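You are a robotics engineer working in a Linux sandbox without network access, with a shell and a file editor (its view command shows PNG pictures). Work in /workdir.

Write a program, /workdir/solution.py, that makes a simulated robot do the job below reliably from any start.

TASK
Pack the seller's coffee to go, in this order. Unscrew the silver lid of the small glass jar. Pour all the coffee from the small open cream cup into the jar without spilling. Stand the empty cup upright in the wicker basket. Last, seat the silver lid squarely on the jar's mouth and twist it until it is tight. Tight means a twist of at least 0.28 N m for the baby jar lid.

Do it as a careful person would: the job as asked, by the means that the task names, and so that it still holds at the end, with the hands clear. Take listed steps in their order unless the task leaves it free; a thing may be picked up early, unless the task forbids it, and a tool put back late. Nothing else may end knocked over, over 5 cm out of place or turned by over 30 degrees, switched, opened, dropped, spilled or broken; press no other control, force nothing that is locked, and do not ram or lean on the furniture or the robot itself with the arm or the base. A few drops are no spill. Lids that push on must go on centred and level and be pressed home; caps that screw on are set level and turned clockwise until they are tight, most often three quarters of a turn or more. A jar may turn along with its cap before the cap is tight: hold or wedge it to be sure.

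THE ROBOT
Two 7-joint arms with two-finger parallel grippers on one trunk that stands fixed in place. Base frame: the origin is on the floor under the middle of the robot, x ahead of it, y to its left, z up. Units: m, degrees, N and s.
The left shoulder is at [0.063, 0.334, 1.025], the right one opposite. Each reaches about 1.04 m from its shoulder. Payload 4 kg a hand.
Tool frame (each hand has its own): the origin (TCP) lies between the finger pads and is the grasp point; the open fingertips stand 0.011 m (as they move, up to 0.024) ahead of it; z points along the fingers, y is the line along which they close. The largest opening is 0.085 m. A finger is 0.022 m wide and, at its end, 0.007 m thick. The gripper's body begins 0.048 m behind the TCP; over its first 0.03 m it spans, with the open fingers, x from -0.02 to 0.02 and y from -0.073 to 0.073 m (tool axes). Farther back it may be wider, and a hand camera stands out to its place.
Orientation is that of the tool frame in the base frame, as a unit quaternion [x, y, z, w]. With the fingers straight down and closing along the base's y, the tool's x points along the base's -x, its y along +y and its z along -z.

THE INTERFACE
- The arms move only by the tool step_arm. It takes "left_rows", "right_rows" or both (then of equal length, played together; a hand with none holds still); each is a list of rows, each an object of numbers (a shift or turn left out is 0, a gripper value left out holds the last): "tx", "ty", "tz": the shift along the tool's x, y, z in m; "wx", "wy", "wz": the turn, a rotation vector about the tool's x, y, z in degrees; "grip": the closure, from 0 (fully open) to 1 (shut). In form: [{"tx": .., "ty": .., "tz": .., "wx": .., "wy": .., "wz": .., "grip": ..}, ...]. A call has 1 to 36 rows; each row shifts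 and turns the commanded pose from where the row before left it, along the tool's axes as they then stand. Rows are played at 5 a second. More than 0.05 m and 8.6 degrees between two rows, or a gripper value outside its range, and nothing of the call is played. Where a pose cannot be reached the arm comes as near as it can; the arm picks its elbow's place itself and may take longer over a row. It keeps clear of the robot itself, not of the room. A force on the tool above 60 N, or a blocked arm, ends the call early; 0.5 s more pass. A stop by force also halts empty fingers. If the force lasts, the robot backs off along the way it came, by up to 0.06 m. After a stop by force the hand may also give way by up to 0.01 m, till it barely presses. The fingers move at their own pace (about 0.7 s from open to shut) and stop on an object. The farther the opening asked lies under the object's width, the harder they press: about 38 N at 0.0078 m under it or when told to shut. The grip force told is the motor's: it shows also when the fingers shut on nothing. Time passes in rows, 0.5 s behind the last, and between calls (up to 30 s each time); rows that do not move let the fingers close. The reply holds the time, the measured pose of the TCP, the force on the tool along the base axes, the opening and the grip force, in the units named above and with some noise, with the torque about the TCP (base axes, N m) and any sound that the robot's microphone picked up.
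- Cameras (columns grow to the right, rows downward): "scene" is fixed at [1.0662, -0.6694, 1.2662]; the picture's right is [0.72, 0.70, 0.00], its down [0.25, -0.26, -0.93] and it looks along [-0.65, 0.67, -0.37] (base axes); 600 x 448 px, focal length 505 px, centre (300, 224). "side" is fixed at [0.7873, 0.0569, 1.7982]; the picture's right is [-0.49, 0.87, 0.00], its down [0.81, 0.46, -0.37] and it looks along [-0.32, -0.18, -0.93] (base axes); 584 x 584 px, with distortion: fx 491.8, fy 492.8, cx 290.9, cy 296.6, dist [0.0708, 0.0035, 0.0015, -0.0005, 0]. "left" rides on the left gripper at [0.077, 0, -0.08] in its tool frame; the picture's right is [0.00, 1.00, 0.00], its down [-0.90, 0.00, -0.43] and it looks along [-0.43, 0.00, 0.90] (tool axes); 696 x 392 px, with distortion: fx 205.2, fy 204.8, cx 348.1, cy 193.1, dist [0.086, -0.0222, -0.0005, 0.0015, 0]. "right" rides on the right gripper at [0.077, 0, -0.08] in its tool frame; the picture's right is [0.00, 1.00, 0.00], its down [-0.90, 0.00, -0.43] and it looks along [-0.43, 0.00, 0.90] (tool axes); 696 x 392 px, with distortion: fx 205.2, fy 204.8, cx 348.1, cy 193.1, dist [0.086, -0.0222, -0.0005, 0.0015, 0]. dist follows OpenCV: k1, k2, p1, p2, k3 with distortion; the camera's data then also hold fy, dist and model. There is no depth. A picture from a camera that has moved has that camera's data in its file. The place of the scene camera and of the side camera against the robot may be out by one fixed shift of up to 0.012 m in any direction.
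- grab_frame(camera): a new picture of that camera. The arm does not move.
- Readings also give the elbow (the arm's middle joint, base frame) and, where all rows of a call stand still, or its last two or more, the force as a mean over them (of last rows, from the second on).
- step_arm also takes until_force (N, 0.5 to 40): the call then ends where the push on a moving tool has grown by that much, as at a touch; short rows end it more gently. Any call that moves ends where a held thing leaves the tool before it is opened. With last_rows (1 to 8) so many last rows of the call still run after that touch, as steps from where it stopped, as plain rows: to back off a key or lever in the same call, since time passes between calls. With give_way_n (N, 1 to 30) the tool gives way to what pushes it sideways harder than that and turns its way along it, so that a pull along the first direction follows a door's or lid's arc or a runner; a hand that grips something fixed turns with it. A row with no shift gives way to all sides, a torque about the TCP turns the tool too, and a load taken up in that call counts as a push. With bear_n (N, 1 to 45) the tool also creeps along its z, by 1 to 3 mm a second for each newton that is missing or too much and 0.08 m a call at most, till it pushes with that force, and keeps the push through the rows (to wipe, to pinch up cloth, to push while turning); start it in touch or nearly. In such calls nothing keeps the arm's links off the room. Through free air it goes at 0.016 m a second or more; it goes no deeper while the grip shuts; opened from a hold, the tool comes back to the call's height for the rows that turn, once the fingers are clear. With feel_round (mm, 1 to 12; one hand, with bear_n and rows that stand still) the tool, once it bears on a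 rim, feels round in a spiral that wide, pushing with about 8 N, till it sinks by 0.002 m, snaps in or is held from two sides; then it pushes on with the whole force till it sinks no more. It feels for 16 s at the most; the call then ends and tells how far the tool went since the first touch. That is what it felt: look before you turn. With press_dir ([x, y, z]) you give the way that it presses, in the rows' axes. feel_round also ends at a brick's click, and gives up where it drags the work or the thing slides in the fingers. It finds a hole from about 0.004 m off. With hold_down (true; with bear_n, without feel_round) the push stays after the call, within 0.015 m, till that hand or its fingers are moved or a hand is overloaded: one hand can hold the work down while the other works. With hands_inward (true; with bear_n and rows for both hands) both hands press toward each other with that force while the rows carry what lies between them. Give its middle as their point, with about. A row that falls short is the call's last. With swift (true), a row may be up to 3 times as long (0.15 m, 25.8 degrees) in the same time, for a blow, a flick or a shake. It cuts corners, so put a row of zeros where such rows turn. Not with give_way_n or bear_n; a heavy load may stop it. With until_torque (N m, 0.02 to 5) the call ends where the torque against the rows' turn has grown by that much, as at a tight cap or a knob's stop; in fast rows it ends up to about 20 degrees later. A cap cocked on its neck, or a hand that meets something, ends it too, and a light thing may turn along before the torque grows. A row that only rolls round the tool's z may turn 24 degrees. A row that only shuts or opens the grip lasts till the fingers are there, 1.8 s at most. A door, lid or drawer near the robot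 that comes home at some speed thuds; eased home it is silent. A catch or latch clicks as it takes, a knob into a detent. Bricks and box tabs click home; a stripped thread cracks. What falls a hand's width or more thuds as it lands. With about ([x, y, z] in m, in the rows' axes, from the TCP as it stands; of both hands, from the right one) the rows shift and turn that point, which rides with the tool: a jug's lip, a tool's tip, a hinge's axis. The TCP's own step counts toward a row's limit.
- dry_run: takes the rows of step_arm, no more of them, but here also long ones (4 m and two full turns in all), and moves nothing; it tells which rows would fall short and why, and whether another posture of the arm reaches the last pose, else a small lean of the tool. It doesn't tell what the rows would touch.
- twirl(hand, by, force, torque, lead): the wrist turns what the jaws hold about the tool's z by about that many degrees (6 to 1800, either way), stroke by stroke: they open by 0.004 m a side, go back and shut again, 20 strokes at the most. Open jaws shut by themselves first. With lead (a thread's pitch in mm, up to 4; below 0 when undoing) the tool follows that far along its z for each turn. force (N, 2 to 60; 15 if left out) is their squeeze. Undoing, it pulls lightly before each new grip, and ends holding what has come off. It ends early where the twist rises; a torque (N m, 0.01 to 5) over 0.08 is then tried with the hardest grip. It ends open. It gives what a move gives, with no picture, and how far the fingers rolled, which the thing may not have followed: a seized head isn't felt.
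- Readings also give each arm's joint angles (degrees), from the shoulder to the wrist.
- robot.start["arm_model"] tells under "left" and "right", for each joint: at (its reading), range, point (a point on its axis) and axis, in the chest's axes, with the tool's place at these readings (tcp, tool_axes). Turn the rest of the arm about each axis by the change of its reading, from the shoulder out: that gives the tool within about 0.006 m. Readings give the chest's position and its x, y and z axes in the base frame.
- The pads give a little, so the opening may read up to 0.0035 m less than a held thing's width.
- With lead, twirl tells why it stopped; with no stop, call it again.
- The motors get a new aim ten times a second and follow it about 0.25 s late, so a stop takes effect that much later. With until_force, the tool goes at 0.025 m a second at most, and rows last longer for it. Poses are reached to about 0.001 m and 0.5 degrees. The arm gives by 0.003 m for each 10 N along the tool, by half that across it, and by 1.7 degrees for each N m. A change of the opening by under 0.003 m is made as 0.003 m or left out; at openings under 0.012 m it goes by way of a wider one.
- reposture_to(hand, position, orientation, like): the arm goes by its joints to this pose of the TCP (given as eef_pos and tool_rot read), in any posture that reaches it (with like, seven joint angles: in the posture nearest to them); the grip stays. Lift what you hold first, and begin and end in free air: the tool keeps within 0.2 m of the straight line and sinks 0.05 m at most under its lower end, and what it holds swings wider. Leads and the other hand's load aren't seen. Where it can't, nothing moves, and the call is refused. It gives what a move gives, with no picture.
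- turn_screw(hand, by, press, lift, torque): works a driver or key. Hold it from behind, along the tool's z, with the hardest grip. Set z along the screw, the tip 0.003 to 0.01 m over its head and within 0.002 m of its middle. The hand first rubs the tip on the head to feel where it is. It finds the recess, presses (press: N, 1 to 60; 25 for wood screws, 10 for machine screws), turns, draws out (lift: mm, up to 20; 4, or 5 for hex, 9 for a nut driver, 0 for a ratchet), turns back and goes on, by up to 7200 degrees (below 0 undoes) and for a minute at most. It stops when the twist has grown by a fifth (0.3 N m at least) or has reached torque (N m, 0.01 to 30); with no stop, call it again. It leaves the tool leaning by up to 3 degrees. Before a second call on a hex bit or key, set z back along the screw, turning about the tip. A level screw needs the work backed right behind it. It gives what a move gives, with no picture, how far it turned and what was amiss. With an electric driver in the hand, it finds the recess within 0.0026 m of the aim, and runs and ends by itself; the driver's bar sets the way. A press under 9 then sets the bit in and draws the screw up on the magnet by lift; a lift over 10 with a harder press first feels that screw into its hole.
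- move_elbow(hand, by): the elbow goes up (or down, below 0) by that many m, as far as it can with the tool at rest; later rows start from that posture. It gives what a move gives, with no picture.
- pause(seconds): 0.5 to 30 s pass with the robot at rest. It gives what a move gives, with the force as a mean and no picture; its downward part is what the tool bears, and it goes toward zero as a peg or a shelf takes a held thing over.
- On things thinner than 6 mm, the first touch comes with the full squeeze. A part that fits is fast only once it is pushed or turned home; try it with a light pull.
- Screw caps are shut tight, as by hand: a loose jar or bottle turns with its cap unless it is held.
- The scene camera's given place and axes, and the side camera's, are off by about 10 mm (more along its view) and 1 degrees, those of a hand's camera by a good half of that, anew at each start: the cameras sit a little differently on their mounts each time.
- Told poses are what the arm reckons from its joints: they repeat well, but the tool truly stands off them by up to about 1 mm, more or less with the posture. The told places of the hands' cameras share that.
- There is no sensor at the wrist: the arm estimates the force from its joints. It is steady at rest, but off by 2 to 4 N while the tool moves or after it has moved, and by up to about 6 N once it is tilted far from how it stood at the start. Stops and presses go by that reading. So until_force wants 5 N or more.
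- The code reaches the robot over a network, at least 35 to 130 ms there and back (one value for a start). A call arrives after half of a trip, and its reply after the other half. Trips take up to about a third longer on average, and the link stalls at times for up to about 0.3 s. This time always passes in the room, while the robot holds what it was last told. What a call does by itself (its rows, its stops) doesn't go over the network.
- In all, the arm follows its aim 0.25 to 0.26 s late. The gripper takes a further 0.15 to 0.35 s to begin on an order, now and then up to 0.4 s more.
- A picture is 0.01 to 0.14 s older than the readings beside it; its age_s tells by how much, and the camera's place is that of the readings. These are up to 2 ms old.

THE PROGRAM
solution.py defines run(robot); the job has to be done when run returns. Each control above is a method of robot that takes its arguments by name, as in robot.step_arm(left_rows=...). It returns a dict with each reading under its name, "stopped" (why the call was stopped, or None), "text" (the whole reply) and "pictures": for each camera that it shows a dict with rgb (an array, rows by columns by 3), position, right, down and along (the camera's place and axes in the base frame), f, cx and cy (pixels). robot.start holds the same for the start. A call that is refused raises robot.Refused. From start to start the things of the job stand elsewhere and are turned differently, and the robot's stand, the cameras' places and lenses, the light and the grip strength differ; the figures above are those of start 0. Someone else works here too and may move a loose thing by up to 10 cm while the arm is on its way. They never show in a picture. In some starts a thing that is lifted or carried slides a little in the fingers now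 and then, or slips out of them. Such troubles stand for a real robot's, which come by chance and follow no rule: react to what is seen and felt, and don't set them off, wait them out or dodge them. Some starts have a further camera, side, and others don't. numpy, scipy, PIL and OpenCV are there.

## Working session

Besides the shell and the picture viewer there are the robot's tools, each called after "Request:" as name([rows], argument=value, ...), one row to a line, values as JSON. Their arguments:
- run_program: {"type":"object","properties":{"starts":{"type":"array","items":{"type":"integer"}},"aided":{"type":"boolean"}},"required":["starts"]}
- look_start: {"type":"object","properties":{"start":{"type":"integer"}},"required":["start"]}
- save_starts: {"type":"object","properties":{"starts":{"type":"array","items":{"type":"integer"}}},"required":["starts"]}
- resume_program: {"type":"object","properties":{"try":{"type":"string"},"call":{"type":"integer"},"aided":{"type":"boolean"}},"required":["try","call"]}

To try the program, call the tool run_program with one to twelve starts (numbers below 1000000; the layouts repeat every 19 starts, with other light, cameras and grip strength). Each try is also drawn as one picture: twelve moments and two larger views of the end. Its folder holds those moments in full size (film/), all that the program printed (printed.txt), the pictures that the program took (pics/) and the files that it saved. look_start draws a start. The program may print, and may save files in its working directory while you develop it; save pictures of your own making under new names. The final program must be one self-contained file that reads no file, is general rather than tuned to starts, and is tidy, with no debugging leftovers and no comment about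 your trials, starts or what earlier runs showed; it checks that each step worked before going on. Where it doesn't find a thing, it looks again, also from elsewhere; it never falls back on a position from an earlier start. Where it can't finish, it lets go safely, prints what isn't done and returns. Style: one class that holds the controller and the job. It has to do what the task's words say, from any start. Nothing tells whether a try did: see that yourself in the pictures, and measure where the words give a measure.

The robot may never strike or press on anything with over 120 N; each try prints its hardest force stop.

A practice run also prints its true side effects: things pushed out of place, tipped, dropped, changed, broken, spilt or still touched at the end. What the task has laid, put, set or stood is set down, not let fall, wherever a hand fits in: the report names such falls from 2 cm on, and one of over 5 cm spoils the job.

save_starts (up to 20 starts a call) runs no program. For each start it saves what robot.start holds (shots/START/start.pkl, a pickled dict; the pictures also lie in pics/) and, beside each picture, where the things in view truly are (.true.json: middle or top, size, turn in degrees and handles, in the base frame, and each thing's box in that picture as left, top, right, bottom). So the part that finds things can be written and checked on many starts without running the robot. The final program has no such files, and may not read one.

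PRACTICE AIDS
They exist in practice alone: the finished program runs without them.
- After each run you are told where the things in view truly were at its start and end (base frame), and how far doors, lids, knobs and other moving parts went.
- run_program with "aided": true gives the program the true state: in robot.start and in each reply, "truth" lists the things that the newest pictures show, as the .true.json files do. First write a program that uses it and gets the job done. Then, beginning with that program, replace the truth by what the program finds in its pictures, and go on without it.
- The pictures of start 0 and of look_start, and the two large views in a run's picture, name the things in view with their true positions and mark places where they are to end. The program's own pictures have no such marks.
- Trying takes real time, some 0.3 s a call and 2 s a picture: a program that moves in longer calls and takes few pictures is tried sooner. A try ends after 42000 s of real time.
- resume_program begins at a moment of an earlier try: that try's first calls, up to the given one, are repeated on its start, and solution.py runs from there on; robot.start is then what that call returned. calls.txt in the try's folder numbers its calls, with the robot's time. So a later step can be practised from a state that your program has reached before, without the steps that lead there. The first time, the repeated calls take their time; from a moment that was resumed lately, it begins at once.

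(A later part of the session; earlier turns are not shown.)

```bash
cd /workdir; sed -n 1,420p dev/main.py
```

```text
"""Packs the coffee to go: opens the jar, pours the cup into it, stands the cup in the basket, shuts the jar."""
from contextlib import suppress

import cv2
import numpy as np
from scipy.ndimage import map_coordinates
from scipy.optimize import least_squares
from scipy.spatial import cKDTree
from scipy.spatial.transform import Rotation

UP = np.array([0.0, 0.0, 1.0])

# The work place and its things (m).
TABLE = 0.800
SAFE_HEIGHT = TABLE + 0.15
BASKET_FLOOR = 0.007
MOUTH_HEIGHT, NECK_HEIGHT = 0.062, 0.0482
SHAPES = {  # half length, half width, squareness of the outline, height
    'jar': (0.033, 0.033, 2, 0.065),
    'lid': (0.029, 0.029, 2, 0.015),
    'cup': (0.0315, 0.0275, 4.2, 0.052),
    'basket': (0.131, 0.1065, 2, 0.082),
}
LOOKS = {  # the outlines that are looked for: half length, half width, squareness, least match
    'lid': (0.028, 0.028, 2, 0.55),
    'neck': (0.0274, 0.0274, 2, 0.53),
    'cup': (0.0322, 0.0282, 4.6, 0.6),
    'basket': (0.131, 0.1065, 2, 0.55),
}
GRIPS = {'jar': (90, 0.043), 'cup': (52, 0.029), 'lid': (90, 0.0215)}  # pitch of the tool, TCP over the foot
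MOST_SLIDE = {'cup': (0.013, 20), 'lid': (0.01, 9)}  # m and degrees in the fingers
MOST_LEAN = {'cup': 8, 'lid': 15}  # degrees by which the hand makes up for a tilt in the fingers
HOLD_PITCH, HOLD_HEIGHT = 20, 0.026
STROKE = 80
THREAD_LEAD, THREAD_DEPTH = 0.004, 0.003
TIGHT = 0.28  # N m

# The robot.
SHOULDERS = {'left': np.array([0.063, 0.334, 1.025]), 'right': np.array([0.063, -0.334, 1.025])}
UPPER_ARM, FOREARM, HAND_LENGTH = 0.4207, 0.3144, 0.3095
FULL_OPENING = 0.085
CAMERA_PLACE = np.array([0.077, 0.0, -0.08])
CAMERA_AXIS = np.array([-0.43, 0.0, 0.90])
DEPTH_DOUBT = 0.0045  # how far the camera may misjudge the distance of a held thing
LOOK_DOWN_PITCH = 64.5
OVERVIEWS = ((0.50, -0.36, 0), (0.60, -0.14, 0), (0.54, 0.14, 20))  # places that the camera looks down on
ATTEMPTS = 5


class CoffeePacker:
    """The controller and the job. A pose is (position, rotation matrix), a place is [x, y, turn in degrees].

    The right hand carries things and its camera does the looking; the left hand holds the jar.
    A step that does not work out raises RuntimeError and is tried again from a safe state.
    """

    def __init__(self, robot):
        self.robot = robot
        self.reading = robot.start
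        self.places = {}
        self.clutter = np.empty((0, 3))
        self.bare_table = None
        self.wood = None
        self.mount = np.zeros(6)
        self.jar_open = self.lid_loosened = False
        self.cup_full, self.cup_tipped = True, False
        self.held = None
        self.held_width = 0.0
        self.first_grip = self.grip = None
        self.first_seen = self.seen = None
        self.holder = None

    # ------------------------------------------------------------------ geometry

    @staticmethod
    def turn(axis, degrees):
        return Rotation.from_rotvec(np.asarray(axis, float) * np.radians(degrees)).as_matrix()

    @staticmethod
    def heading(azimuth):
        return np.array([np.cos(np.radians(azimuth)), np.sin(np.radians(azimuth)), 0.0])

    @staticmethod
    def azimuth(vector):
        return np.degrees(np.arctan2(vector[1], vector[0]))

    @staticmethod
    def wrap(degrees):
        return (degrees + 180) % 360 - 180

    @staticmethod
    def point(place, height):
        return np.array([place[0], place[1], TABLE + height])

    @staticmethod
    def raised(pose, by):
        return pose[0] + by * UP, pose[1]

    @staticmethod
    def at_height(pose, z):
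        return np.array([pose[0][0], pose[0][1], z]), pose[1]

    def aim(self, azimuth, pitch):
        """The tool pointing along an azimuth and pitched down, with its camera on the upper side."""
        return self.turn(UP, azimuth) @ self.turn([0, 1, 0], 90 + pitch) @ self.turn(UP, 180)

    def radial(self, hand, place):
        return self.azimuth(np.asarray(place[:2]) - SHOULDERS[hand][:2])

    @staticmethod
    def outline(half_length, half_width, squareness, count):
        """Points of a superellipse about the origin, in the plane z = 0."""
        angle = np.linspace(0, 2 * np.pi, count, endpoint=False)
        cos, sin = np.cos(angle), np.sin(angle)
        radius = (abs(cos / half_length) ** squareness + abs(sin / half_width) ** squareness) ** (-1 / squareness)
        return np.column_stack([radius * cos, radius * sin, np.zeros(count)])

    def surface(self, name, place):
        """Points on a thing that stands at a place."""
        half_length, half_width, squareness, height = SHAPES[name]
        ring = self.outline(half_length, half_width, squareness, int(half_length * 1300))
        levels = np.linspace(0, height, int(height / 0.006) + 2)
        layers = [ring + z * UP for z in levels]
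        if name == 'basket':
            layers += [ring * (0.62 + 0.3 * z / height) + z * UP for z in levels]
        else:
            layers += [ring * scale + height * UP for scale in (0.2, 0.4, 0.6, 0.8)]
        return np.vstack(layers) @ self.turn(UP, place[2]).T + self.point(place, 0)

    def hand_points(self, opening):
        """Points on the gripper and its camera, in the tool frame."""
        def box(*sides):
            grid = [np.linspace(low, high, int((high - low) / 0.012) + 2) for low, high in sides]
            return np.stack(np.meshgrid(*grid), -1).reshape(-1, 3)

        pad = opening / 2
        finger = np.vstack([box((-0.011, 0.011), (pad, pad + 0.008), (-0.022, 0.018)),
                            box((-0.014, 0.014), (pad, pad + 0.016), (-0.035, -0.02)),
                            box((-0.014, 0.014), (pad, pad + 0.03), (-0.08, -0.04))])
        body = [self.outline(0.047, 0.047, 2, 20) + z * UP for z in np.arange(-HAND_LENGTH, -0.055, 0.0125)]
        return np.vstack([finger, finger * [1, -1, 1], *body,
                          box((-0.02, 0.02), (-0.04, 0.04), (-0.06, -0.048)),
                          box((0.04, 0.1), (-0.016, 0.016), (-0.11, -0.07)),
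                          box((0.04, 0.09), (-0.047, 0.047), (-0.175, -0.13))])

    def obstacles(self, without, places=None, holder=None):
        """What a hand has to keep clear of: clutter, the things of the job and the left hand if it is at the jar."""
        things = [self.surface(name, place) for name, place in (places or self.places).items() if name not in without]
        if holder or self.holder:
            hand = self.hand_points(FULL_OPENING)
            things += [hand @ rotation.T + position for position, rotation in (holder or self.holder)[1:]]
        return cKDTree(np.vstack([self.clutter, *things]))

    @staticmethod
    def clearance(points, poses, obstacles):
        """The least gap, up to 0.03 m, between the obstacles and tool-frame points taken through some poses."""
        swept = np.vstack([points @ rotation.T + position for position, rotation in poses])
        return min(0.03, obstacles.query(swept, distance_upper_bound=0.03)[0].min())

    def posture(self, hand, pose, near=(0,) * 7):
        """Elbow-up joint angles for a pose, the wrist being the one next to given angles, and the reach (m) to spare."""
        mirror = 1 if hand == 'left' else -1
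        arm = pose[0] - HAND_LENGTH * pose[1][:, 2] - SHOULDERS[hand]
        span = np.linalg.norm(arm)
        at_shoulder = (UPPER_ARM ** 2 + span ** 2 - FOREARM ** 2) / (2 * UPPER_ARM * span)
        at_elbow = (span ** 2 - UPPER_ARM ** 2 - FOREARM ** 2) / (2 * UPPER_ARM * FOREARM)
        slope, inner, bend = np.degrees(np.arccos(np.clip([arm[2] / span, at_shoulder, at_elbow], -1, 1)))
        forearm = self.turn(UP, self.azimuth(arm)) @ self.turn([0, 1, 0], slope - inner + bend)
        wrist = forearm.T @ pose[1] @ self.turn(UP, 180)
        twist = near[4] + self.wrap(2 * (mirror * self.azimuth(wrist[:, 2]) - near[4])) / 2
        wrist = self.turn(UP, -mirror * twist) @ wrist
        nod = np.degrees(np.arctan2(wrist[0, 2], wrist[2, 2]))
        roll = near[6] + self.wrap(mirror * self.azimuth(wrist[1, 1::-1]) - near[6])
        joint_room = min(145 - bend, 115 - abs(nod), 172 - abs(twist), 172 - abs(roll))
        joints = np.array([-mirror * self.azimuth(arm), slope - inner, 0, bend, twist, nod, roll])
        return joints, min(UPPER_ARM + FOREARM - span, 0.002 * joint_room)

    def spare_reach(self, hand, poses):
        return min(self.posture(hand, pose)[1] for pose in poses)

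    # ------------------------------------------------------------------ motion

    def call(self, control, **arguments):
        try:
            self.reading = {**self.reading, **getattr(self.robot, control)(**arguments)}
        except self.robot.Refused as refusal:
            raise RuntimeError(f'{control} was refused: {refusal}') from refusal

    def pose(self, hand):
        return (np.array(self.reading[f'{hand}_eef_pos']),
                Rotation.from_quat(self.reading[f'{hand}_tool_rot']).as_matrix())

    def width(self, hand):
        return self.reading[f'{hand}_grip_width']

    def rows(self, start, way, shift, turn):
        """Rows that lead from a pose through the poses of a way in straight lines."""
        rows = []
        position, rotation = start
        for goal_position, goal_rotation in way:
            swing = Rotation.from_matrix(rotation.T @ goal_rotation).as_rotvec(degrees=True)
            count = int(max(np.linalg.norm(goal_position - position) / shift, np.linalg.norm(swing) / turn)) + 1
            for _ in range(count):
                step = np.r_[rotation.T @ (goal_position - position), swing] / count
                rows.append(dict(zip(('tx', 'ty', 'tz', 'wx', 'wy', 'wz'), step.tolist())))
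                rotation = rotation @ self.turn(swing / count, 1)
            position, rotation = goal_position, goal_rotation
        return rows

    def play(self, hand, rows, **options):
        """Plays rows and tells whether they were stopped."""
        for first in range(0, len(rows), 36):
            self.call('step_arm', **{f'{hand}_rows': rows[first:first + 36]}, **options)
            self.check_load()
            if self.reading['stopped']:
                return True
        return False

    def check_load(self):
        if self.held and self.width('right') < self.held_width - 0.012:
            lost, self.held = self.held, None
            raise RuntimeError(f'the {lost} slipped out of the fingers')

    def arrived(self, hand, pose):
        position, rotation = self.pose(hand)
        return np.linalg.norm(position - pose[0]) < 0.008 and Rotation.from_matrix(rotation.T @ pose[1]).magnitude() < 0.08

    def in_reach(self, way):
        """Whether the right arm can follow a way from the posture that it has now."""
        self.call('dry_run', right_rows=self.rows(self.pose('right'), way, shift=1, turn=90))
        return 'fall short' not in self.reading['text']

    def push(self, hand, way, shift=0.04, turn=8, **options):
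        """Follows a way and tells whether something stopped the hand."""
        return self.play(hand, self.rows(self.pose(hand), way, shift, turn), **options)

    def move(self, hand, way, shift=0.04, turn=8, **options):
        """Follows a way that has to be free."""
        if self.push(hand, way, shift, turn, **options):
            raise RuntimeError(f'the {hand} hand was stopped: {self.reading["stopped"]}')
        if not self.arrived(hand, way[-1]):
            raise RuntimeError(f'the {hand} hand fell short of its goal')

    def soft_way(self, pose, shift=0.02, turn=5):
        """A straight way of the right hand to a pose that starts and stops softly."""
        position, rotation = self.pose('right')
        swing = Rotation.from_matrix(rotation.T @ pose[1]).as_rotvec(degrees=True)
        count = int(1.5 * max(np.linalg.norm(pose[0] - position) / shift, np.linalg.norm(swing) / turn)) + 3
        shares = (1 - np.cos(np.linspace(0, np.pi, count + 1)[1:])) / 2
        return [(position + share * (pose[0] - position), rotation @ self.turn(swing, share)) for share in shares]

    def glide(self, pose, shift=0.02, turn=5):
        self.move('right', self.soft_way(pose, shift, turn))

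    def rise(self, hand):
        if self.pose(hand)[0][2] < SAFE_HEIGHT - 0.005:
            self.push(hand, [self.at_height(self.pose(hand), SAFE_HEIGHT)], shift=0.025)

    def travel(self, hand, pose):
        """Goes to a pose in free air: softly with a load, by the joints where the posture changes much."""
        self.rise(hand)
        if hand == 'right' and self.held:
            self.glide(pose, shift=0.03, turn=7)
            return
        joints = self.posture(hand, pose)[0]
        change = abs(joints - self.reading[f'{hand}_joint angles'])
        if hand == 'left' or self.holder is None and change[[2, 4, 6]].max() > 60:
            with suppress(RuntimeError):
                self.call('reposture_to', hand=hand, position=pose[0].tolist(), like=joints.tolist(),
                          orientation=Rotation.from_matrix(pose[1]).as_quat().tolist())
        if not self.arrived(hand, pose):
            self.move(hand, [pose])

    def open(self, hand, opening=FULL_OPENING):
        if hand == 'right':
            self.held = None
        self.play(hand, [{'grip': float(np.clip(1 - opening / FULL_OPENING, 0, 1))}])

    def shut_on(self, hand, name, width):
        self.play(hand, [{'grip': 1.0}])
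        if abs(self.width(hand) - width) > 0.005:
            self.open(hand)
            raise RuntimeError(f'the {hand} hand missed the {name}')

    def park_left(self):
        pose = np.array([0.36, 0.58, 1.15]), self.aim(20, 65)
        if np.linalg.norm(self.pose('left')[0] - pose[0]) > 0.02:
            self.travel('left', pose)

    # ------------------------------------------------------------------ seeing

    def snap(self):
        """A new picture from the right hand."""
        self.call('grab_frame', camera='right')
        return self.prepare(self.reading['pictures']['right'])

    def prepare(self, shot):
        """Adds to a picture its tint (log colour less that of the table's wood) and a shade in which each look stands out."""
        colours = np.log(cv2.GaussianBlur(shot['rgb'].astype(np.float32), (0, 0), 0.7) + 12)
        if self.wood is None:
            self.wood = np.median(colours[:180].reshape(-1, 3), axis=0)
        red, _, blue = np.moveaxis(colours - self.wood, -1, 0)
        shades = {'lid': np.maximum(np.minimum(8 * blue - 6 * red, 8 * (red + 0.8)), -0.6),
                  'neck': 14 * blue - 8 * red,
                  'cup': np.maximum(np.minimum(6 * blue - 3 * red, 8 * (red + 0.4)), -0.2),
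                  'basket': -3.5 * blue}
        return {**shot, 'tint': colours - self.wood, 'shades': shades,
                'axes': np.column_stack([shot['right'], shot['down'], shot['along']])}

    def pixels(self, picture, points, mount=None):
        """Where points fall in a picture (NaN far outside it), the error of the camera's mount taken out."""
        mount = self.mount if mount is None else mount
        seen = ((points - picture['position']) @ picture['axes'] - mount[:3]) @ self.turn(mount[3:], 1)
        depth = np.maximum(seen[..., 2], 1e-6)
        x, y = seen[..., 0] / depth, seen[..., 1] / depth
        square = x * x + y * y
        square = np.where(square < 3.6, square, np.nan)
        k1, k2, p1, p2, k3 = picture['dist']
        gain = 1 + square * (k1 + square * (k2 + square * k3))
        return np.stack([picture['cx'] + picture['f'] * (x * gain + 2 * p1 * x * y + p2 * (square + 2 * x * x)),
                         picture['cy'] + picture['fy'] * (y * gain + 2 * p2 * x * y + p1 * (square + 2 * y * y))], -1)

    def sample(self, picture, layer, points):
        where = np.nan_to_num(self.pixels(picture, points), nan=-9)
        return map_coordinates(layer, [where[..., 1], where[..., 0]], order=1, cval=np.nan)

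    def rim(self, look, count):
        """Points of an outline that is looked for, and their outward normals."""
        points = self.outline(*LOOKS[look][:3], count)
        normals = np.cross(np.roll(points, -1, 0) - np.roll(points, 1, 0), UP)
        return points, normals / np.linalg.norm(normals, axis=1, keepdims=True)

    def contrast(self, picture, look, points, normals, gap):
        """How much the picture shows the edge of a look at these points; 1 is a clear edge."""
        shade = picture['shades'][look]
        if look == 'neck':
            gap = max(gap, 0.0028)
        inside, outside = (self.sample(picture, shade, points + side * gap * normals) for side in (-1, 1))
        if look == 'neck':
            middle = self.sample(picture, shade, points)
            return np.nan_to_num(middle - 0.7 * np.maximum(inside, outside) - 0.3 * np.minimum(inside, outside))
        return np.nan_to_num(inside - outside)

    def match(self, picture, look, centres, rotation, gap):
        """The share of an outline that the picture shows, for each of many centres."""
        points, normals = (part @ rotation.T for part in self.rim(look, 40))
        contrast = self.contrast(picture, look, centres[:, None] + points, normals, gap)
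        return np.clip(contrast, -0.3, 1).mean(axis=1)

    def edges(self, picture, look, centre, rotation, reach=3.0):
        """Finds the outline within some pixels of where it is thought to be.

        Returns a function that tells, for a pose of the outline and a mount, how many pixels each edge point is off.
        """
        rim, rim_normals = self.rim(look, 120)
        points, normals = centre + rim @ rotation.T, rim_normals @ rotation.T
        pixel = np.linalg.norm(centre - picture['position']) / picture['f']
        offsets = np.linspace(-reach, reach, 25)
        trials = points[:, None] + normals[:, None] * offsets[:, None] * pixel
        contrast = self.contrast(picture, look, trials, normals[:, None], 1.1 * pixel)
        best = np.argmax(contrast * np.exp(-(offsets / (1.5 * reach)) ** 2), axis=1)
        weight = np.clip(contrast[np.arange(len(rim)), best], 0, 1) * (abs(offsets[best]) < reach)
        found = self.pixels(picture, trials[np.arange(len(rim)), best])
        across = self.pixels(picture, points + np.cross(normals, rotation[:, 2]) * pixel) - self.pixels(picture, points)
        across = across[:, ::-1] * [-1, 1] / np.linalg.norm(across, axis=1, keepdims=True)

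        def misfit(centre, rotation, mount=None, swell=0.0):
            off = ((self.pixels(picture, centre + rim @ rotation.T, mount) - found) * across).sum(axis=1)
            return np.nan_to_num(weight * (off + swell))
        return misfit

    def fit_pose(self, picture, look, centre, rotation, freedom):
        """Moves an outline onto its edges; freedom says how far (m, degrees) it may be off along and about its axes."""
        def moved(change):
            return centre + rotation @ (change[:3] * freedom[:3]), rotation @ self.turn(change[3:6] * freedom[3:], 1)

        def errors(change):
            off = misfit(*moved(change), swell=0.3 * change[6])
            return np.r_[0.6 * np.sign(off) * np.sqrt(np.log1p((off / 0.6) ** 2)), np.array([1] * 6 + [4]) * 0.5 * change]

        for reach in (4.0, 2.0):
            misfit = self.edges(picture, look, centre, rotation, reach)
            centre, rotation = moved(least_squares(errors, np.zeros(7)).x)
        return centre, rotation

    def tint(self, picture, points):
        return [self.sample(picture, picture['tint'][..., k], points) for k in range(3)]

    def inside_fits(self, picture, look, centres):
        """Whether the colour in the middle of each trial place suits the thing."""
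        red, green, blue = self.tint(picture, centres[:, None] + np.vstack([np.zeros(3), self.outline(0.012, 0.012, 2, 4)]))
        if look == 'lid':
            return ((blue - red > 0.05) & (blue > -0.5) & (abs(2 * green - red - blue) < 0.4)).all(axis=1)
        if look == 'cup' and not self.cup_tipped:
            return (red < -0.6).any(axis=1)
        if look == 'basket' and self.held is None and self.cup_full:
            return ~(blue > -0.15).any(axis=1)
        return np.ones(len(centres), bool)

    def scan(self, picture, look, centre, span, step, turn_step):
        """Tries a level outline on a grid round a centre; returns rows of (match, x, y, turn), the best first."""
        steps = np.arange(-int(span / step), int(span / step) + 1) * step
        centres = centre + np.stack(np.meshgrid(steps, steps, [0]), -1).reshape(-1, 3)
        centres = centres[self.inside_fits(picture, look, centres)]
        turns = np.array([0]) if look in ('lid', 'neck') else np.arange(0, 180, turn_step)
        gap = max(0.8 * step, 1.4 * (picture['position'][2] - centre[2]) / picture['f'])
        scores = np.array([self.match(picture, look, centres, self.turn(UP, turn), gap) for turn in turns])
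        trials = np.column_stack([scores.max(axis=0), centres[:, :2], turns[scores.argmax(axis=0)]])
        return trials[np.argsort(-trials[:, 0])]

    def search(self, picture, look, height, place, span=0.0):
        """The best match of a level outline at a height, at a place or within a span round it: (match, place)."""
        step = 0.006 if look == 'basket' else 0.0015
        seeds = [place]
        if span > 0:
            seeds, trials = [], self.scan(picture, look, self.point(place, height), span, 2 * step, 22.5)
            trials = trials[cKDTree(self.clutter[:, :2]).query(trials[:, 1:3])[0] > 0.015]
            while len(trials) and len(seeds) < 5:
                seeds.append(trials[0, 1:])
                trials = trials[np.linalg.norm(trials[:, 1:3] - trials[0, 1:3], axis=1) > 8 * step]
```

```bash
cd /workdir; sed -n 420,780p dev/main.py
```

```text
                trials = trials[np.linalg.norm(trials[:, 1:3] - trials[0, 1:3], axis=1) > 8 * step]
        trials = np.vstack([np.r_[0, place]] + [
            self.scan(picture, look, self.point(seed, height), 0.008 + 3 * step, step, 7.5)[:1] for seed in seeds])
        best = trials[trials[:, 0].argmax()]
        if best[0] < 0.3:
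            return best[0], best[1:]
        freedom = np.array([0.01, 0.01, 0, 0, 0, 0 if look in ('lid', 'neck') else 10])
        centre, rotation = self.fit_pose(picture, look, self.point(best[1:], height), self.turn(UP, best[3]), freedom)
        return best[0], np.r_[centre[:2], self.azimuth(rotation[:, 0])]

    def look_of(self, name):
        """The outline by which a thing is known, and its height."""
        if name == 'jar':
            return ('neck', NECK_HEIGHT) if self.jar_open else ('lid', SHAPES['jar'][3])
        in_basket = name == 'cup' and not self.cup_full and self.cup_is_in_basket()
        return name, SHAPES[name][3] + BASKET_FLOOR * in_basket

    def sight(self, picture, name, spans):
        """Looks for a thing in widening spans round its last place, and notes where it is."""
        look, height = self.look_of(name)
        for span in spans:
            match, place = self.search(picture, look, height, self.places[name], span)
            if match > LOOKS[look][3]:
                self.places[name] = place
                return True
        return False

    def view_pose(self, target, azimuth, distance, pitch=LOOK_DOWN_PITCH):
        """The pose from which the camera sees a point; what is held stays level and does not hide it."""
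        if self.held is None:
            rotation, ray = self.aim(azimuth, pitch), CAMERA_AXIS
        else:
            rotation, ray = self.standing_pose([0, 0, azimuth])[1], np.array([0.0, 0.0, 1.0])
        return target - rotation @ (CAMERA_PLACE + distance * ray), rotation

    def find(self, name):
        """Looks for a thing from above its last place, then from farther off and from elsewhere."""
        if self.holder is not None:
            raise RuntimeError(f'the {name} is not where it was')
        place, height = self.places[name], self.look_of(name)[1]
        radial, near = self.radial('right', place), 0.3 if self.held or name == 'basket' else 0.27 - height
        views = [(place, radial, near, 0.13), (place, radial - 25, 0.36, 0.25), (place, radial + 25, 0.36, 0.25)]
        views += [(view, view[2], 0.36, 0.3) for view in sorted(OVERVIEWS, key=lambda view: abs(view[1] - place[1]))]
        for spot, azimuth, distance, span in views:
            poses = [self.view_pose(self.point(spot, height), azimuth, distance, pitch) for pitch in (LOOK_DOWN_PITCH, 55, 45)]
            pose = next((pose for pose in poses if self.spare_reach('right', [pose]) > 0.005), None)
            if pose is not None:
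                self.travel('right', pose)
                self.places[name] = np.array([spot[0], spot[1], place[2]])
                if self.sight(self.snap(), name, (span,)):
                    return
                self.places[name] = place
        raise RuntimeError(f'the {name} is nowhere to be seen')

    def stays(self, name):
        """Tells whether a thing is still at its place; if it is not, finds the new one."""
        before = self.places[name]
        if not self.sight(self.snap(), name, (0, 0.13)):
            self.find(name)
            return False
        shift, swing = self.places[name][:2] - before[:2], self.wrap(2 * (self.places[name][2] - before[2])) / 2
        return np.linalg.norm(shift) < (0.015 if name == 'basket' else 0.008) and (name != 'cup' or abs(swing) < 8)

    def expect(self, name):
        if not self.stays(name):
            raise RuntimeError(f'the {name} was moved')

    def calibrate(self, pictures):
        """Finds the error of the camera's mount, and the jar, from pictures of its lid; the last three are close ones."""
        height, level, least_match = SHAPES['jar'][3], np.eye(3), LOOKS['lid'][3]

        def sightings(pictures, depth):
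            self.mount = np.array([0, 0, depth, 0, 0, 0])
            return [(*self.search(picture, 'lid', height, self.places['jar'], 0.04), picture) for picture in pictures]

        def worst_match(depth):
            return min(match for match, _, _ in sightings(pictures[-3:], depth))

        match, depth = max((worst_match(depth) - 2 * abs(depth), depth) for depth in np.arange(-4, 5) * 0.007)
        if match < least_match:
            raise RuntimeError('the jar was not seen from all sides')
        misfits = [self.edges(picture, 'lid', self.point(place, height), level)
                   for match, place, picture in sightings(pictures, depth) if match > least_match]
        spread = np.array([0.005, 0.005, 0.008, 0.5, 0.5, 0.5])
        guess = self.point(self.places['jar'], height)

        def errors(x):
            centre = guess + 0.005 * np.r_[x[6:8], 0]
            return np.concatenate([misfit(centre, level, x[:6] * spread, x[8] * 0.3) for misfit in misfits]
                                  + [1.5 * x[:6], [1.5 * x[8]]])

        fit = least_squares(errors, np.zeros(9))
        fit = least_squares(errors, fit.x, loss='soft_l1', f_scale=0.7)
        if max(np.median(abs(part)) for part in np.split(fit.fun[:-7], len(misfits))) > 0.8:
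            raise RuntimeError('the views of the jar do not agree')
        self.mount = fit.x[:6] * spread
        self.places['jar'] = np.r_[guess[:2] + 0.005 * fit.x[6:8], 0]

    def best_sighting(self, pictures, name):
        """The place at which several pictures agree best that a thing stands."""
        look, height = self.look_of(name)
        options = []
        for picture in pictures:
            place = self.search(picture, look, height, picture['position'] * [1, 1, 0], 0.27)[1]
            sightings = sorted((self.search(other, look, height, place) for other in pictures), key=lambda found: -found[0])
            options.append((sightings[0][0] + 0.5 * sightings[1][0], sightings[0][1]))
        return max(options, key=lambda option: option[0])[1]

    def map_table(self, pictures):
        """Notes where the table is bare and where other things than those of the job stand on it."""
        front = min(place[0] for place in self.places.values())
        steps = np.arange(front, 1.0, 0.01), np.arange(-0.75, 0.6, 0.01), TABLE + np.arange(0.005, 0.1, 0.015)
        cells = np.stack(np.meshgrid(*steps, indexing='ij'), -1)
        votes = []
        for picture in pictures:
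            tints = cv2.GaussianBlur(picture['tint'], (0, 0), 1.2)
            odd = (abs(tints @ [[11, 0], [-16.5, -3.4], [5.5, 4.5]]).max(axis=2) > 1).astype(np.float32)
            odd = cv2.morphologyEx(odd, cv2.MORPH_CLOSE, np.ones((9, 9)))
            odd[int(picture['cy'] + 0.15 * picture['fy']):] = np.nan
            known = np.zeros(odd.shape, np.uint8)
            for name, place in self.places.items():
                spots = self.pixels(picture, self.surface(name, place))
                spots = spots[np.isfinite(spots[:, 0])].astype(np.int32)
                if len(spots):
                    cv2.fillConvexPoly(known, cv2.convexHull(spots), 1)
            odd[cv2.dilate(known, np.ones((15, 15))) > 0] = np.nan
            votes.append(self.sample(picture, odd, cells))
        views, odd = np.isfinite(votes).sum(axis=0), np.nansum(votes, axis=0)
        solid = (views >= 2) & (odd > 0.6 * views)
        self.clutter = cells[solid & solid[..., :3].any(axis=2, keepdims=True)]
        round_jar = np.linalg.norm(cells[..., :2] - self.places['jar'][:2], axis=-1) < 0.07
        self.bare_table = cKDTree(cells[..., 0, :2][((views >= 1) & (odd < 0.4 * views) | round_jar)[..., 0]])

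    def on_table(self, place):
        return self.bare_table.query(place[:2])[0] < 0.008

    def seen_grip(self, picture, top, axes):
        """How the held thing seems to sit in the fingers, looked for round a guess: its top and axes in the tool frame."""
        position, rotation = self.pose('right')
        picture['shades'][self.held] = self.held_shade(picture, position + rotation @ top, rotation @ axes)
        steps, tilts = np.arange(-0.012, 0.0121, 0.001), np.arange(-15, 16, 3)
        slides = np.stack(np.meshgrid(steps, [0], steps), -1).reshape(-1, 3)
        centres = position + (top + slides) @ rotation.T
        trials = [rotation @ self.turn([0, 1, 0], tilt) @ axes for tilt in tilts]
        scores = np.array([self.match(picture, self.held, centres, trial, 0.0009) for trial in trials])
        scores -= 3 * np.linalg.norm(slides, axis=1) + 0.004 * abs(tilts)[:, None]
        if scores.max() < 0.3:
            return top, axes
        tilt, slide = np.unravel_index(scores.argmax(), scores.shape)
        pinch = abs(axes[1]).round()
        freedom = np.r_[0.005 - 0.004 * pinch, 3 * pinch]
        centre, turned = self.fit_pose(picture, self.held, centres[slide], trials[tilt], freedom)
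        return rotation.T @ (centre - position), rotation.T @ turned

    def follow_grip(self):
        """Tells how far (m, degrees) the held thing has slid and tilted since it was taken, and allows for that."""
        if self.held not in LOOKS:
            return 0.0, 0.0
        self.seen = self.seen_grip(self.snap(), *self.seen)
        slide = (self.seen[0] - self.first_seen[0]) * [1, 0, 1]
        sight_line = (self.seen[0] - CAMERA_PLACE) / np.linalg.norm(self.seen[0] - CAMERA_PLACE)
        if np.linalg.norm(slide) < DEPTH_DOUBT:
            slide -= (slide @ sight_line) * sight_line
        tilt = Rotation.from_matrix(self.seen[1] @ self.first_seen[1].T).as_rotvec(degrees=True)[1]
        lean = np.clip(tilt, -MOST_LEAN[self.held], MOST_LEAN[self.held])
        self.grip = self.first_grip[0] + slide, self.turn([0, 1, 0], lean) @ self.first_grip[1]
        return np.linalg.norm(slide), abs(tilt)

    def held_shade(self, picture, centre, rotation):
        """A picture in which the held thing is evenly light and all else is darker."""
        rim = self.rim(self.held, 40)[0] @ rotation.T
        if self.held == 'lid':
            face = np.nanmedian(self.tint(picture, centre + 0.5 * rim), axis=1)
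            return -np.minimum(np.linalg.norm((picture['tint'] - face) @ [[1, -7], [1, 0], [1, 7]], axis=2), 1.3)
        shade = picture['tint'] @ [-3, 0, 6]
        level = np.nanmedian(self.sample(picture, shade, centre + 0.9 * rim))
        return np.clip(shade, level - 2.0, level - 0.5)

    def held_top(self):
        position, rotation = self.pose('right')
        return position + rotation @ self.grip[0]

    def held_tilt(self):
        """How far (degrees) the held thing leans from the upright."""
        return np.degrees(np.arccos(np.clip(self.pose('right')[1][2] @ self.grip[1][:, 2], -1, 1)))

    def check_grip(self):
        """A thing that has shifted too far in the fingers is to be set down and taken anew."""
        if np.greater(self.follow_grip(), MOST_SLIDE[self.held]).any():
            raise RuntimeError(f'the {self.held} has slid in the fingers')

    def shows_coffee(self, picture, centre):
        """Whether a good part of a small level disc is as dark as coffee."""
        disc = centre + np.vstack([self.outline(radius, radius, 2, 12) for radius in (0.004, 0.008, 0.012)])
        return np.mean(self.tint(picture, disc)[0] < -0.6) > 0.25

    # ------------------------------------------------------------------ planning

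    def grasps(self, name, place):
        """The ways to take a thing: (pose, width of the thing between the fingers)."""
        pitch, height = GRIPS[name]
        if name == 'cup':
            sides = [(place[2] + 90 * k, 2 * SHAPES[name][(k + 1) % 2]) for k in range(4)]
        else:
            sides = [(self.radial('right', place) + off, 2 * SHAPES[name][0]) for off in range(-100, 101, 20)]
        pitches = (pitch, pitch - 30) if name == 'jar' else (pitch,)
        return [((self.point(place, height), self.aim(azimuth, pitch)), width)
                for pitch in pitches for azimuth, width in sides]

    @staticmethod
    def opening_for(width):
        return min(FULL_OPENING, width + 0.018)

    def rate_grasp(self, pose, width, obstacles):
        """The room round a grasp (m), less a little for a hand that is turned far from its arm."""
        way = [pose, self.raised(pose, 0.03), self.raised(pose, 0.06)]
        gap = self.clearance(self.hand_points(self.opening_for(width)), way, obstacles)
        reach = self.spare_reach('right', [pose, self.at_height(pose, SAFE_HEIGHT)])
        askew = self.wrap(self.azimuth(pose[1][:, 0]) - self.radial('right', pose[0]))
        return min(gap, 2 * reach) - 0.008 * (askew / 90) ** 2

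    def best_grasp(self, name, places, holder=None):
        obstacles = self.obstacles([name], places, holder)
        options = [(self.rate_grasp(pose, width, obstacles), pose, width)
                   for pose, width in self.grasps(name, places[name])]
        return max(options, key=lambda option: option[0])

    def holder_way(self, jar, azimuth):
        """The left hand's poses on its way to the jar: high up, in front of it, round it."""
        rotation = self.aim(azimuth, HOLD_PITCH)
        hold = self.point(jar, HOLD_HEIGHT) - 0.003 * self.heading(azimuth)
        front = hold - 0.075 * rotation[:, 2]
        inward = min(azimuth, -10)
        high = self.point(jar, 0.17) - 0.14 * self.heading(inward)
        return [(high, self.aim(inward, HOLD_PITCH)), (front, rotation), (hold, rotation)]

    def lid_pose(self, azimuth, jar=None):
        """The right hand on the lid of the shut jar."""
        height = SHAPES['jar'][3] - SHAPES['lid'][3] + GRIPS['lid'][1]
        return self.point(self.places['jar'] if jar is None else jar, height), self.aim(azimuth, 90)

    def best_hold(self, places):
        """The azimuth from which both hands have most room at the jar, and that room."""
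        obstacles = self.obstacles(['jar'], places)
        holder, turner = self.hand_points(FULL_OPENING), self.hand_points(self.opening_for(2 * SHAPES['lid'][0]))
        options = []
        for azimuth in range(-80, 21, 10):
            way = self.holder_way(places['jar'], azimuth)
            strokes = [self.lid_pose(azimuth + share * STROKE, places['jar']) for share in (-0.5, 0, 0.5)]
            room = min(self.clearance(holder, way, obstacles), 0.004 + self.clearance(turner, strokes, obstacles),
                       self.spare_reach('left', way),
                       2 * self.spare_reach('right', [self.at_height(strokes[1], SAFE_HEIGHT)]))
            options.append((room - 0.004 * ((azimuth + 15) / 60) ** 2, azimuth))
        return max(options)

    def room_at_jar(self, places, cup_to_take):
        room = self.best_hold(places)[0]
        return min(room, self.best_grasp('cup', places)[0]) if cup_to_take else room

    def free_spot(self, name, near, holder):
        """The nearest place on bare table where the right hand has room to put a thing and take it again."""
        obstacles = self.obstacles([name], holder=holder)
        steps = np.arange(-0.34, 0.35, 0.02)
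        spots = np.stack(np.meshgrid(steps, steps), -1).reshape(-1, 2) + near[:2]
        spots = [spot for spot in spots[np.argsort(np.linalg.norm(spots - near[:2], axis=1))] if self.on_table(spot)]
        for apart, room in ((0.085, 0.025), (0.06, 0.014), (0.045, 0.005)):
            for spot in spots:
                pose = self.point(spot, GRIPS[name][1]), self.aim(self.radial('right', spot), GRIPS[name][0])
                if (obstacles.query(self.point(spot, 0.02))[0] > apart
                        and self.rate_grasp(pose, 2 * SHAPES[name][0], obstacles) > room):
                    return np.r_[spot, self.radial('right', spot)]
        raise RuntimeError(f'there is no free place for the {name}')

    # ------------------------------------------------------------------ handling

    def take(self, name, lift):
        """Picks a thing up with the right hand; looks at it all the way down and follows it if it was moved."""
        for _ in range(ATTEMPTS):
            room, pose, width = self.best_grasp(name, self.places)
            if room < 0.002:
                raise RuntimeError(f'there is no room to take the {name}')
            self.travel('right', self.at_height(pose, SAFE_HEIGHT))
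            self.open('right', self.opening_for(width))
            for height in (0.065, 0.035 if name == 'lid' else 0.045, 0.0):
                if not self.stays(name):
                    break
                pose = min((grasp for grasp, _ in self.grasps(name, self.places[name])),
                           key=lambda grasp: np.linalg.norm(grasp[1] - pose[1]))
                self.move('right', [self.raised(pose, height)], shift=0.01, until_force=10)
            else:
                break
        else:
            raise RuntimeError(f'the {name} keeps moving')
        self.shut_on('right', name, width)
        self.note_grip(name)
        self.glide(self.raised(self.pose('right'), lift), shift=0.012)

    def note_grip(self, name):
        """Notes that the right hand holds a thing in the way in which such a thing is taken."""
        rotation = self.pose('right')[1]
        facing = self.azimuth(rotation[:, 0])
        if name == 'cup':
            facing += 90 * np.round((self.places['cup'][2] - facing) / 90)
        self.held, self.held_width = name, self.width('right')
        self.first_grip = self.grip = (SHAPES[name][3] - GRIPS[name][1]) * rotation[2], rotation.T @ self.turn(UP, facing)
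        if name in LOOKS:
            self.first_seen = self.seen = self.seen_grip(self.snap(), *self.grip)

    def standing_pose(self, place, floor=0.0):
        """The pose of the right hand at which the held thing stands upright at a place, the hand turned as told."""
        top, axes = self.grip
        rotation = self.turn(UP, place[2] - self.azimuth(axes[0])) @ axes.T
        return self.point(place, floor + SHAPES[self.held][3]) - rotation @ top, rotation

    def put(self, pose):
        """Lowers the held thing, which would stand at this pose of the hand, till it touches, and lets go."""
        if self.pose('right')[0][2] > pose[0][2] + 0.022:
            self.move('right', [self.raised(pose, 0.02)], shift=0.005, until_force=8)
        if not self.push('right', [self.raised(pose, -0.015)], shift=0.002, until_force=6):
            raise RuntimeError(f'the {self.held} met nothing to stand on')
        self.open('right', self.opening_for(self.held_width) - 0.003)
        self.move('right', [self.raised(self.pose('right'), 0.05)], shift=0.012)
        self.rise('right')

    def put_aside(self, holder=None):
        name = self.held
        spot = self.free_spot(name, self.pose('right')[0], holder)
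        self.follow_grip()
        self.glide(self.at_height(self.standing_pose(spot), self.pose('right')[0][2]), shift=0.03, turn=7)
        self.places[name] = spot
        self.glide(self.raised(self.standing_pose(spot), 0.035))
        self.follow_grip()
        self.put(self.standing_pose(spot))

    def make_room(self, cup_to_take):
        """Shifts the jar a little if the hands could not work round it where it stands."""
        if self.room_at_jar(self.places, cup_to_take) > 0.014:
            return
        jar, best = self.places['jar'], (self.room_at_jar(self.places, cup_to_take), None)
        obstacles, rotation = self.obstacles(['jar']), self.best_grasp('jar', self.places)[1][1]
        for distance in (0.035, 0.06, 0.09, 0.13):
            for direction in range(0, 360, 30):
                place = jar + distance * self.heading(direction)
                landing = self.point(place, GRIPS['jar'][1]), rotation
                if self.on_table(place) and self.rate_grasp(landing, 2 * SHAPES['jar'][0], obstacles) > 0.006 \
                        and obstacles.query(landing[0])[0] > 0.05:
                    room = self.room_at_jar({**self.places, 'jar': place}, cup_to_take)
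                    best = max(best, (room, place), key=lambda option: option[0])
            if best[0] > 0.014:
                break
        if best[1] is not None:
            self.take('jar', 0.012)
            position, rotation = self.pose('right')
            self.places['jar'] = best[1]
            self.glide((np.r_[best[1][:2], position[2]], rotation))
            self.put(self.raised(self.pose('right'), -0.012))
            self.find('jar')

    def hold_jar(self):
        """Closes the left hand round the jar while the right hand watches from above."""
        room, azimuth = self.best_hold(self.places)
```

```bash
cd /workdir; sed -n 780,1108p dev/main.py
```

```text
        room, azimuth = self.best_hold(self.places)
        if room < 0.006:
            raise RuntimeError('there is no room to hold the jar')
        self.travel('right', self.at_height(self.lid_pose(azimuth), SAFE_HEIGHT))
        self.expect('jar')
        self.travel('left', self.holder_way(self.places['jar'], azimuth)[0])
        self.holder = self.holder_way(self.places['jar'], azimuth)
        self.open('left')
        for stage, options in ((1, {'shift': 0.025}), (2, {'shift': 0.01, 'until_force': 10})):
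            self.expect('jar')
            self.holder = self.holder_way(self.places['jar'], azimuth)
            self.move('left', [self.holder[stage]], **options)
        self.expect('jar')
        self.shut_on('left', 'jar', 2 * SHAPES['jar'][0])
        self.expect('jar')
        return azimuth

    def release_jar(self):
        if self.holder is not None:
            high, front, _ = self.holder
            self.open('left')
            if self.pose('left')[0][2] < high[0][2] - 0.02:
                self.push('left', [front, high], shift=0.02, turn=5)
            self.holder = None
        self.park_left()

    def regrip_lid(self, pose):
        lid_width = 2 * SHAPES['lid'][0]
        self.open('right', lid_width + 0.014)
        self.move('right', [pose], shift=0.015)
        if np.linalg.norm(self.pose('right')[0] - pose[0]) > 0.0025:
            self.move('right', [pose])
        self.shut_on('right', 'lid', lid_width)

    def lid_lifts(self):
        """Pulls lightly on the lid; a lid that stays on is left as it was."""
        pose = self.pose('right')
        if not self.push('right', [self.raised(pose, 0.014)], shift=0.002, until_force=9):
            return True
        self.push('right', [pose], shift=0.002)
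        return False

    def let_go(self):
        """Sets down what is held and takes both hands clear."""
        if self.held:
            with suppress(RuntimeError):
                self.rise('right')
                self.put_aside()
        if self.held:
            with suppress(RuntimeError):
                self.push('right', [self.at_height(self.pose('right'), TABLE)], shift=0.004, until_force=6)
        self.open('right', self.width('right') + 0.015)
        self.rise('right')
        self.open('right')
        self.release_jar()

    # ------------------------------------------------------------------ the job

    def survey(self):
        """Finds the things, the error of the camera's mount and the free room on the table."""
        self.park_left()
        self.mount, pictures = np.zeros(6), []
        for view in OVERVIEWS:
            self.travel('right', self.view_pose(self.point(view, 0), view[2], 0.42))
            pictures.append(self.snap())
        self.places = {'jar': self.best_sighting(pictures, 'jar')}
        self.find('jar')
        for askew, pitch in ((60, 70), (-60, 70), (0, LOOK_DOWN_PITCH)):
            jar = self.point(self.places['jar'], SHAPES['jar'][3])
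            self.travel('right', self.view_pose(jar, self.radial('right', jar) + askew, 0.2, pitch))
            pictures.append(self.snap())
        self.calibrate(pictures)
        self.places.update({name: self.best_sighting(pictures[:3], name) for name in ('cup', 'basket')})
        for name in ('basket', 'cup'):
            from_afar = self.places[name]
            self.find(name)
            if np.linalg.norm(self.places[name][:2] - from_afar[:2]) > 0.025:
                raise RuntimeError(f'the {name} was moved')
        self.map_table(pictures)

    def look_round(self):
        """Finds the things anew, and with them whether the lid is on the jar."""
        jar = self.places['jar']
        self.travel('right', self.view_pose(self.point(jar, 0), self.radial('right', jar), 0.27))
        picture = self.snap()
        shut, opened = (self.search(picture, look, height, jar, 0.13)[0] - LOOKS[look][3]
                        for look, height in (('lid', SHAPES['jar'][3]), ('neck', NECK_HEIGHT)))
        if max(shut, opened) > 0:
            self.jar_open = opened > shut
        if self.jar_open:
            self.places.setdefault('lid', jar)
        else:
            self.places.pop('lid', None)
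        for name in list(self.places):
            self.find(name)

    def unscrew(self):
        if self.jar_open:
            return
        self.make_room(cup_to_take=self.cup_full)
        azimuth = self.hold_jar()
        rise = THREAD_LEAD * STROKE / 360
        maybe_loose, self.lid_loosened = self.lid_loosened, True
        for stroke in range(12):
            lifted = 0.002 if maybe_loose else min(stroke * rise, THREAD_DEPTH)
            self.regrip_lid(self.raised(self.lid_pose(azimuth - STROKE / 2), lifted))
            if maybe_loose and stroke == 0 and self.lid_lifts():
                break
            self.move('right', [self.raised(self.lid_pose(azimuth + STROKE / 2), lifted + rise)], turn=6)
            if (maybe_loose or stroke >= 3) and self.lid_lifts():
                break
        else:
            raise RuntimeError('the lid does not come off')
        self.jar_open = True
        self.note_grip('lid')
        self.glide(self.at_height(self.lid_pose(azimuth), SAFE_HEIGHT - 0.03))
        self.put_aside()
        self.release_jar()
        self.find('lid')

    def pouring_way(self, side, azimuth, tilts):
        """Poses that tip the cup over a front corner, that lip staying over the jar's mouth."""
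        top, axes = self.grip
        spout = self.heading(90 * np.round(self.azimuth(axes[2]) / 90) + 45 * side)
        rim = self.outline(*SHAPES['cup'][:3], 360)
        lip = top + axes @ rim[np.argmax(rim @ spout)]
        way = []
        for tilt in tilts:
            tipped = self.turn(np.cross(UP, spout), tilt) @ axes.T
            swing = self.turn(UP, azimuth - self.azimuth(tipped[:, 2]))
            gap = np.interp(tilt, [0, 20, 30, 40, 50, 70], [0.064, 0.059, 0.052, 0.041, 0.031, 0.021])
            over = self.point(self.places['jar'], MOUTH_HEIGHT + gap) - 0.007 * swing @ spout
            way.append((over - swing @ tipped @ lip, swing @ tipped))
        return way

    def backed_off(self, pose, distance):
        return pose[0] - distance * (self.heading(self.azimuth(pose[1][:, 2])) - 0.2 * UP), pose[1]

    def rate_pour(self, side, azimuth):
        """The room (m) round the hand and in the wrist's range for a pour, less a little for the swing to get there."""
        pour = self.pouring_way(side, azimuth, range(0, 113, 8))
        room = self.clearance(self.hand_points(self.held_width), pour[::2], self.obstacles(['cup', 'jar']))
        joints = self.reading['right_joint angles']
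        for pose in self.soft_way(self.backed_off(pour[0], 0.09)):
            joints, spare = self.posture('right', pose, joints)
            room = min(room, spare + 0.02)
        for pose in pour:
            joints, spare = self.posture('right', pose, joints)
            room = min(room, spare, 0.003 * abs(joints[5]))
        return room - 0.00005 * abs(self.wrap(azimuth - self.azimuth(self.pose('right')[1][:, 2])))

    def bring_cup_to_jar(self):
        """Takes the cup to the jar in a posture from which it can be tipped; returns the corner and the azimuth."""
        radial = self.radial('right', self.places['jar'])
        choices = [(side, radial + askew) for side in (-1, 1) for askew in (-50, -35, -20, 20, 35, 50)]
        for attempt in range(2 * ATTEMPTS):
            choice = max(choices, key=lambda choice: self.rate_pour(*choice))
            self.glide(self.backed_off(self.pouring_way(*choice, [0])[0], 0.09))
            elbow_swung_out = abs(self.reading['right_joint angles'][2]) > 35
            if elbow_swung_out and attempt < ATTEMPTS:
                self.call('move_elbow', hand='right', by=0.3)
            elif not self.in_reach(self.pouring_way(*choice, range(0, 121, 8))):
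                choices.remove(choice)
            elif self.stays('jar'):
                self.glide(self.backed_off(self.pouring_way(*choice, [0])[0], 0.05))
                if self.stays('jar'):
                    return choice
        raise RuntimeError('the cup cannot be brought over the jar')

    def pour(self):
        if not self.cup_full:
            return
        self.unscrew()
        self.make_room(cup_to_take=True)
        self.take('cup', 0.085)
        self.check_grip()
        side, azimuth = self.bring_cup_to_jar()
        self.check_grip()
        self.glide(self.pouring_way(side, azimuth, [0])[0])
        self.cup_tipped = True
        self.push('right', self.pouring_way(side, azimuth, np.r_[1, 3, 6, np.arange(9, 112, 3.2)]), turn=8.5)
        self.call('pause', seconds=2.5)
        self.move('right', self.pouring_way(side, azimuth, np.r_[np.arange(self.held_tilt() - 4, 0, -4), 0]), turn=8.5)
        self.glide(self.backed_off(self.pose('right'), 0.1))
        self.follow_grip()
        if self.shows_coffee(self.snap(), self.held_top() - 0.045 * self.pose('right')[1] @ self.grip[1][:, 2]):
            raise RuntimeError('there is still coffee in the cup')
        self.cup_full = False

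    def basket_pose(self):
        """The pose in which the held cup stands in the basket with most room round the hand."""
        basket = self.places['basket']
        obstacles = self.obstacles(['cup'])
        hand = self.hand_points(self.opening_for(self.held_width))
        options = []
        for askew in range(-60, 61, 15):
            azimuth = self.radial('right', basket) + askew
            for beyond in (-0.03, -0.015, 0, 0.01, 0.02):
                pose = self.standing_pose([*(basket + beyond * self.heading(azimuth))[:2], azimuth], BASKET_FLOOR)
                room = min(self.clearance(hand, [pose], obstacles), self.spare_reach('right', [self.raised(pose, 0.13)]))
                if room > 0.004:
                    options.append((room - 0.3 * abs(beyond) - 0.003 * (askew / 60) ** 2, pose))
        if not options:
            raise RuntimeError('the cup cannot be put into the basket')
        return max(options, key=lambda option: option[0])[1]

    def cup_is_in_basket(self):
        return np.linalg.norm(self.places['cup'][:2] - self.places['basket'][:2]) < 0.06

    def stow_cup(self):
        if self.held is None:
            if self.cup_is_in_basket():
                return
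            self.take('cup', 0.085)
        self.find('basket')
        self.glide(self.raised(self.basket_pose(), 0.13), shift=0.03, turn=7)
        self.follow_grip()
        pose = self.basket_pose()
        self.places['cup'] = pose[0]
        self.glide(self.raised(pose, 0.1))
        self.put(pose)
        self.find('basket')
        self.find('cup')
        if not self.cup_is_in_basket():
            raise RuntimeError('the cup is not in the basket')

    def clear_lid_from_jar(self):
        """Moves the lid away if it lies where the left hand is to hold the jar."""
        others = {name: place for name, place in self.places.items() if name != 'lid'}
        room, azimuth = self.best_hold(self.places)
        holder = self.holder_way(self.places['jar'], azimuth)
        if room < min(0.014, self.best_hold(others)[0]) or self.best_grasp('lid', self.places, holder)[0] < 0.01:
            self.take('lid', 0.1)
            self.put_aside(self.holder_way(self.places['jar'], self.best_hold(others)[1]))
            self.find('lid')
            self.find('jar')

    def shut_jar(self):
        self.unscrew()
        self.find('lid')
        self.find('jar')
        if not self.shows_coffee(self.snap(), self.point(self.places['jar'], 0.01)):
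            raise RuntimeError('there is no coffee in the jar')
        self.clear_lid_from_jar()
        self.make_room(cup_to_take=False)
        azimuth = self.hold_jar()
        self.take('lid', 0.085)
        self.seat_lid(azimuth)
        if self.tighten(azimuth) < 180:
            raise RuntimeError('the lid sits askew')
        self.open('right', 0.072)
        self.rise('right')
        self.expect('jar')
        self.release_jar()
        self.find('jar')

    def seat_lid(self, azimuth):
        """Sets the held lid level on the jar and feels round till no side of it rides on the rim."""
        place, foot = [*self.places['jar'][:2], azimuth + STROKE / 2], SHAPES['jar'][3] - SHAPES['lid'][3] + THREAD_DEPTH
        self.check_grip()
        self.glide(self.at_height(self.standing_pose(place, foot), self.pose('right')[0][2]), shift=0.03, turn=7)
        self.check_grip()
        self.glide(self.raised(self.standing_pose(place, foot), 0.02))
        self.check_grip()
        seat = self.standing_pose(place, foot)
        self.glide(self.raised(seat, 0.014))
        self.push('right', [self.raised(seat, -0.006)], shift=0.001, until_force=6)
        for attempt in range(4):
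            if attempt > 0:
                self.play('right', [{}] * 4, bear_n=10, feel_round=4)
            self.follow_grip()
            highest = self.held_top()[2] + SHAPES['lid'][0] * np.radians(self.held_tilt())
            if highest < TABLE + foot + SHAPES['lid'][3] + 0.0055:
                break
        else:
            raise RuntimeError('the lid does not find its seat')
        self.places['jar'] = np.r_[self.held_top()[:2], 0]
        self.held, self.jar_open = None, False
        del self.places['lid']

    def tighten(self, azimuth):
        """Turns the seated lid in small steps till both wrists feel that it is tight; returns the turn it took."""
        turned, twists, bias = 0, [0.0] * 6, 0.0
        for stroke in range(1, 10):
            sunk = min(turned / 360 * THREAD_LEAD, THREAD_DEPTH)
            self.regrip_lid(self.raised(self.lid_pose(azimuth + STROKE / 2), THREAD_DEPTH - sunk))
            left_at_rest = self.reading['left_ft_torque'][2]
            while turned < stroke * STROKE:
                step = 4 if twists[-1] - bias > 0.3 else 8
                sink = step / 360 * THREAD_LEAD if sunk < THREAD_DEPTH else 0.0
                if self.play('right', [{'wz': step / 2, 'tz': sink / 2}] * 2 + [{}] * 2):
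                    raise RuntimeError('the hand was stopped while it turned the lid')
                turned += step
                twists.append((self.reading['right_ft_torque'][2] - self.reading['left_ft_torque'][2] + left_at_rest) / 2)
                bias = np.clip(np.median(twists), 0, 0.15)
                if min(twists[-2:]) - bias > 2 * TIGHT or np.mean(twists[-6:]) - bias > 1.5 * TIGHT:
                    return turned
            if stroke == 1 and self.lid_lifts():
                self.note_grip('lid')
                raise RuntimeError('the lid has not caught its thread')
        raise RuntimeError('the lid does not get tight')

    def attempt(self, step):
        """Does a step, if need be several times over, and tells whether it worked."""
        for attempt in range(ATTEMPTS):
            try:
                if attempt > 0 and step != self.survey:
                    self.look_round()
                step()
                return True
            except RuntimeError as trouble:
                print(f'Trouble: {trouble}.')
                with suppress(RuntimeError):
                    self.let_go()
        return False

    def work(self):
        steps = [(self.survey, 'finding the things'), (self.unscrew, 'unscrewing the lid'),
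                 (self.pour, 'pouring the coffee'), (self.stow_cup, 'standing the cup in the basket'),
                 (self.shut_jar, 'screwing the lid on tight')]
        for index, (step, _) in enumerate(steps):
            if not self.attempt(step):
                print('Not done: ' + ', '.join(words for _, words in steps[index:]) + '.')
                return
        print('The coffee is packed.')


def run(robot):
    CoffeePacker(robot).work()
```

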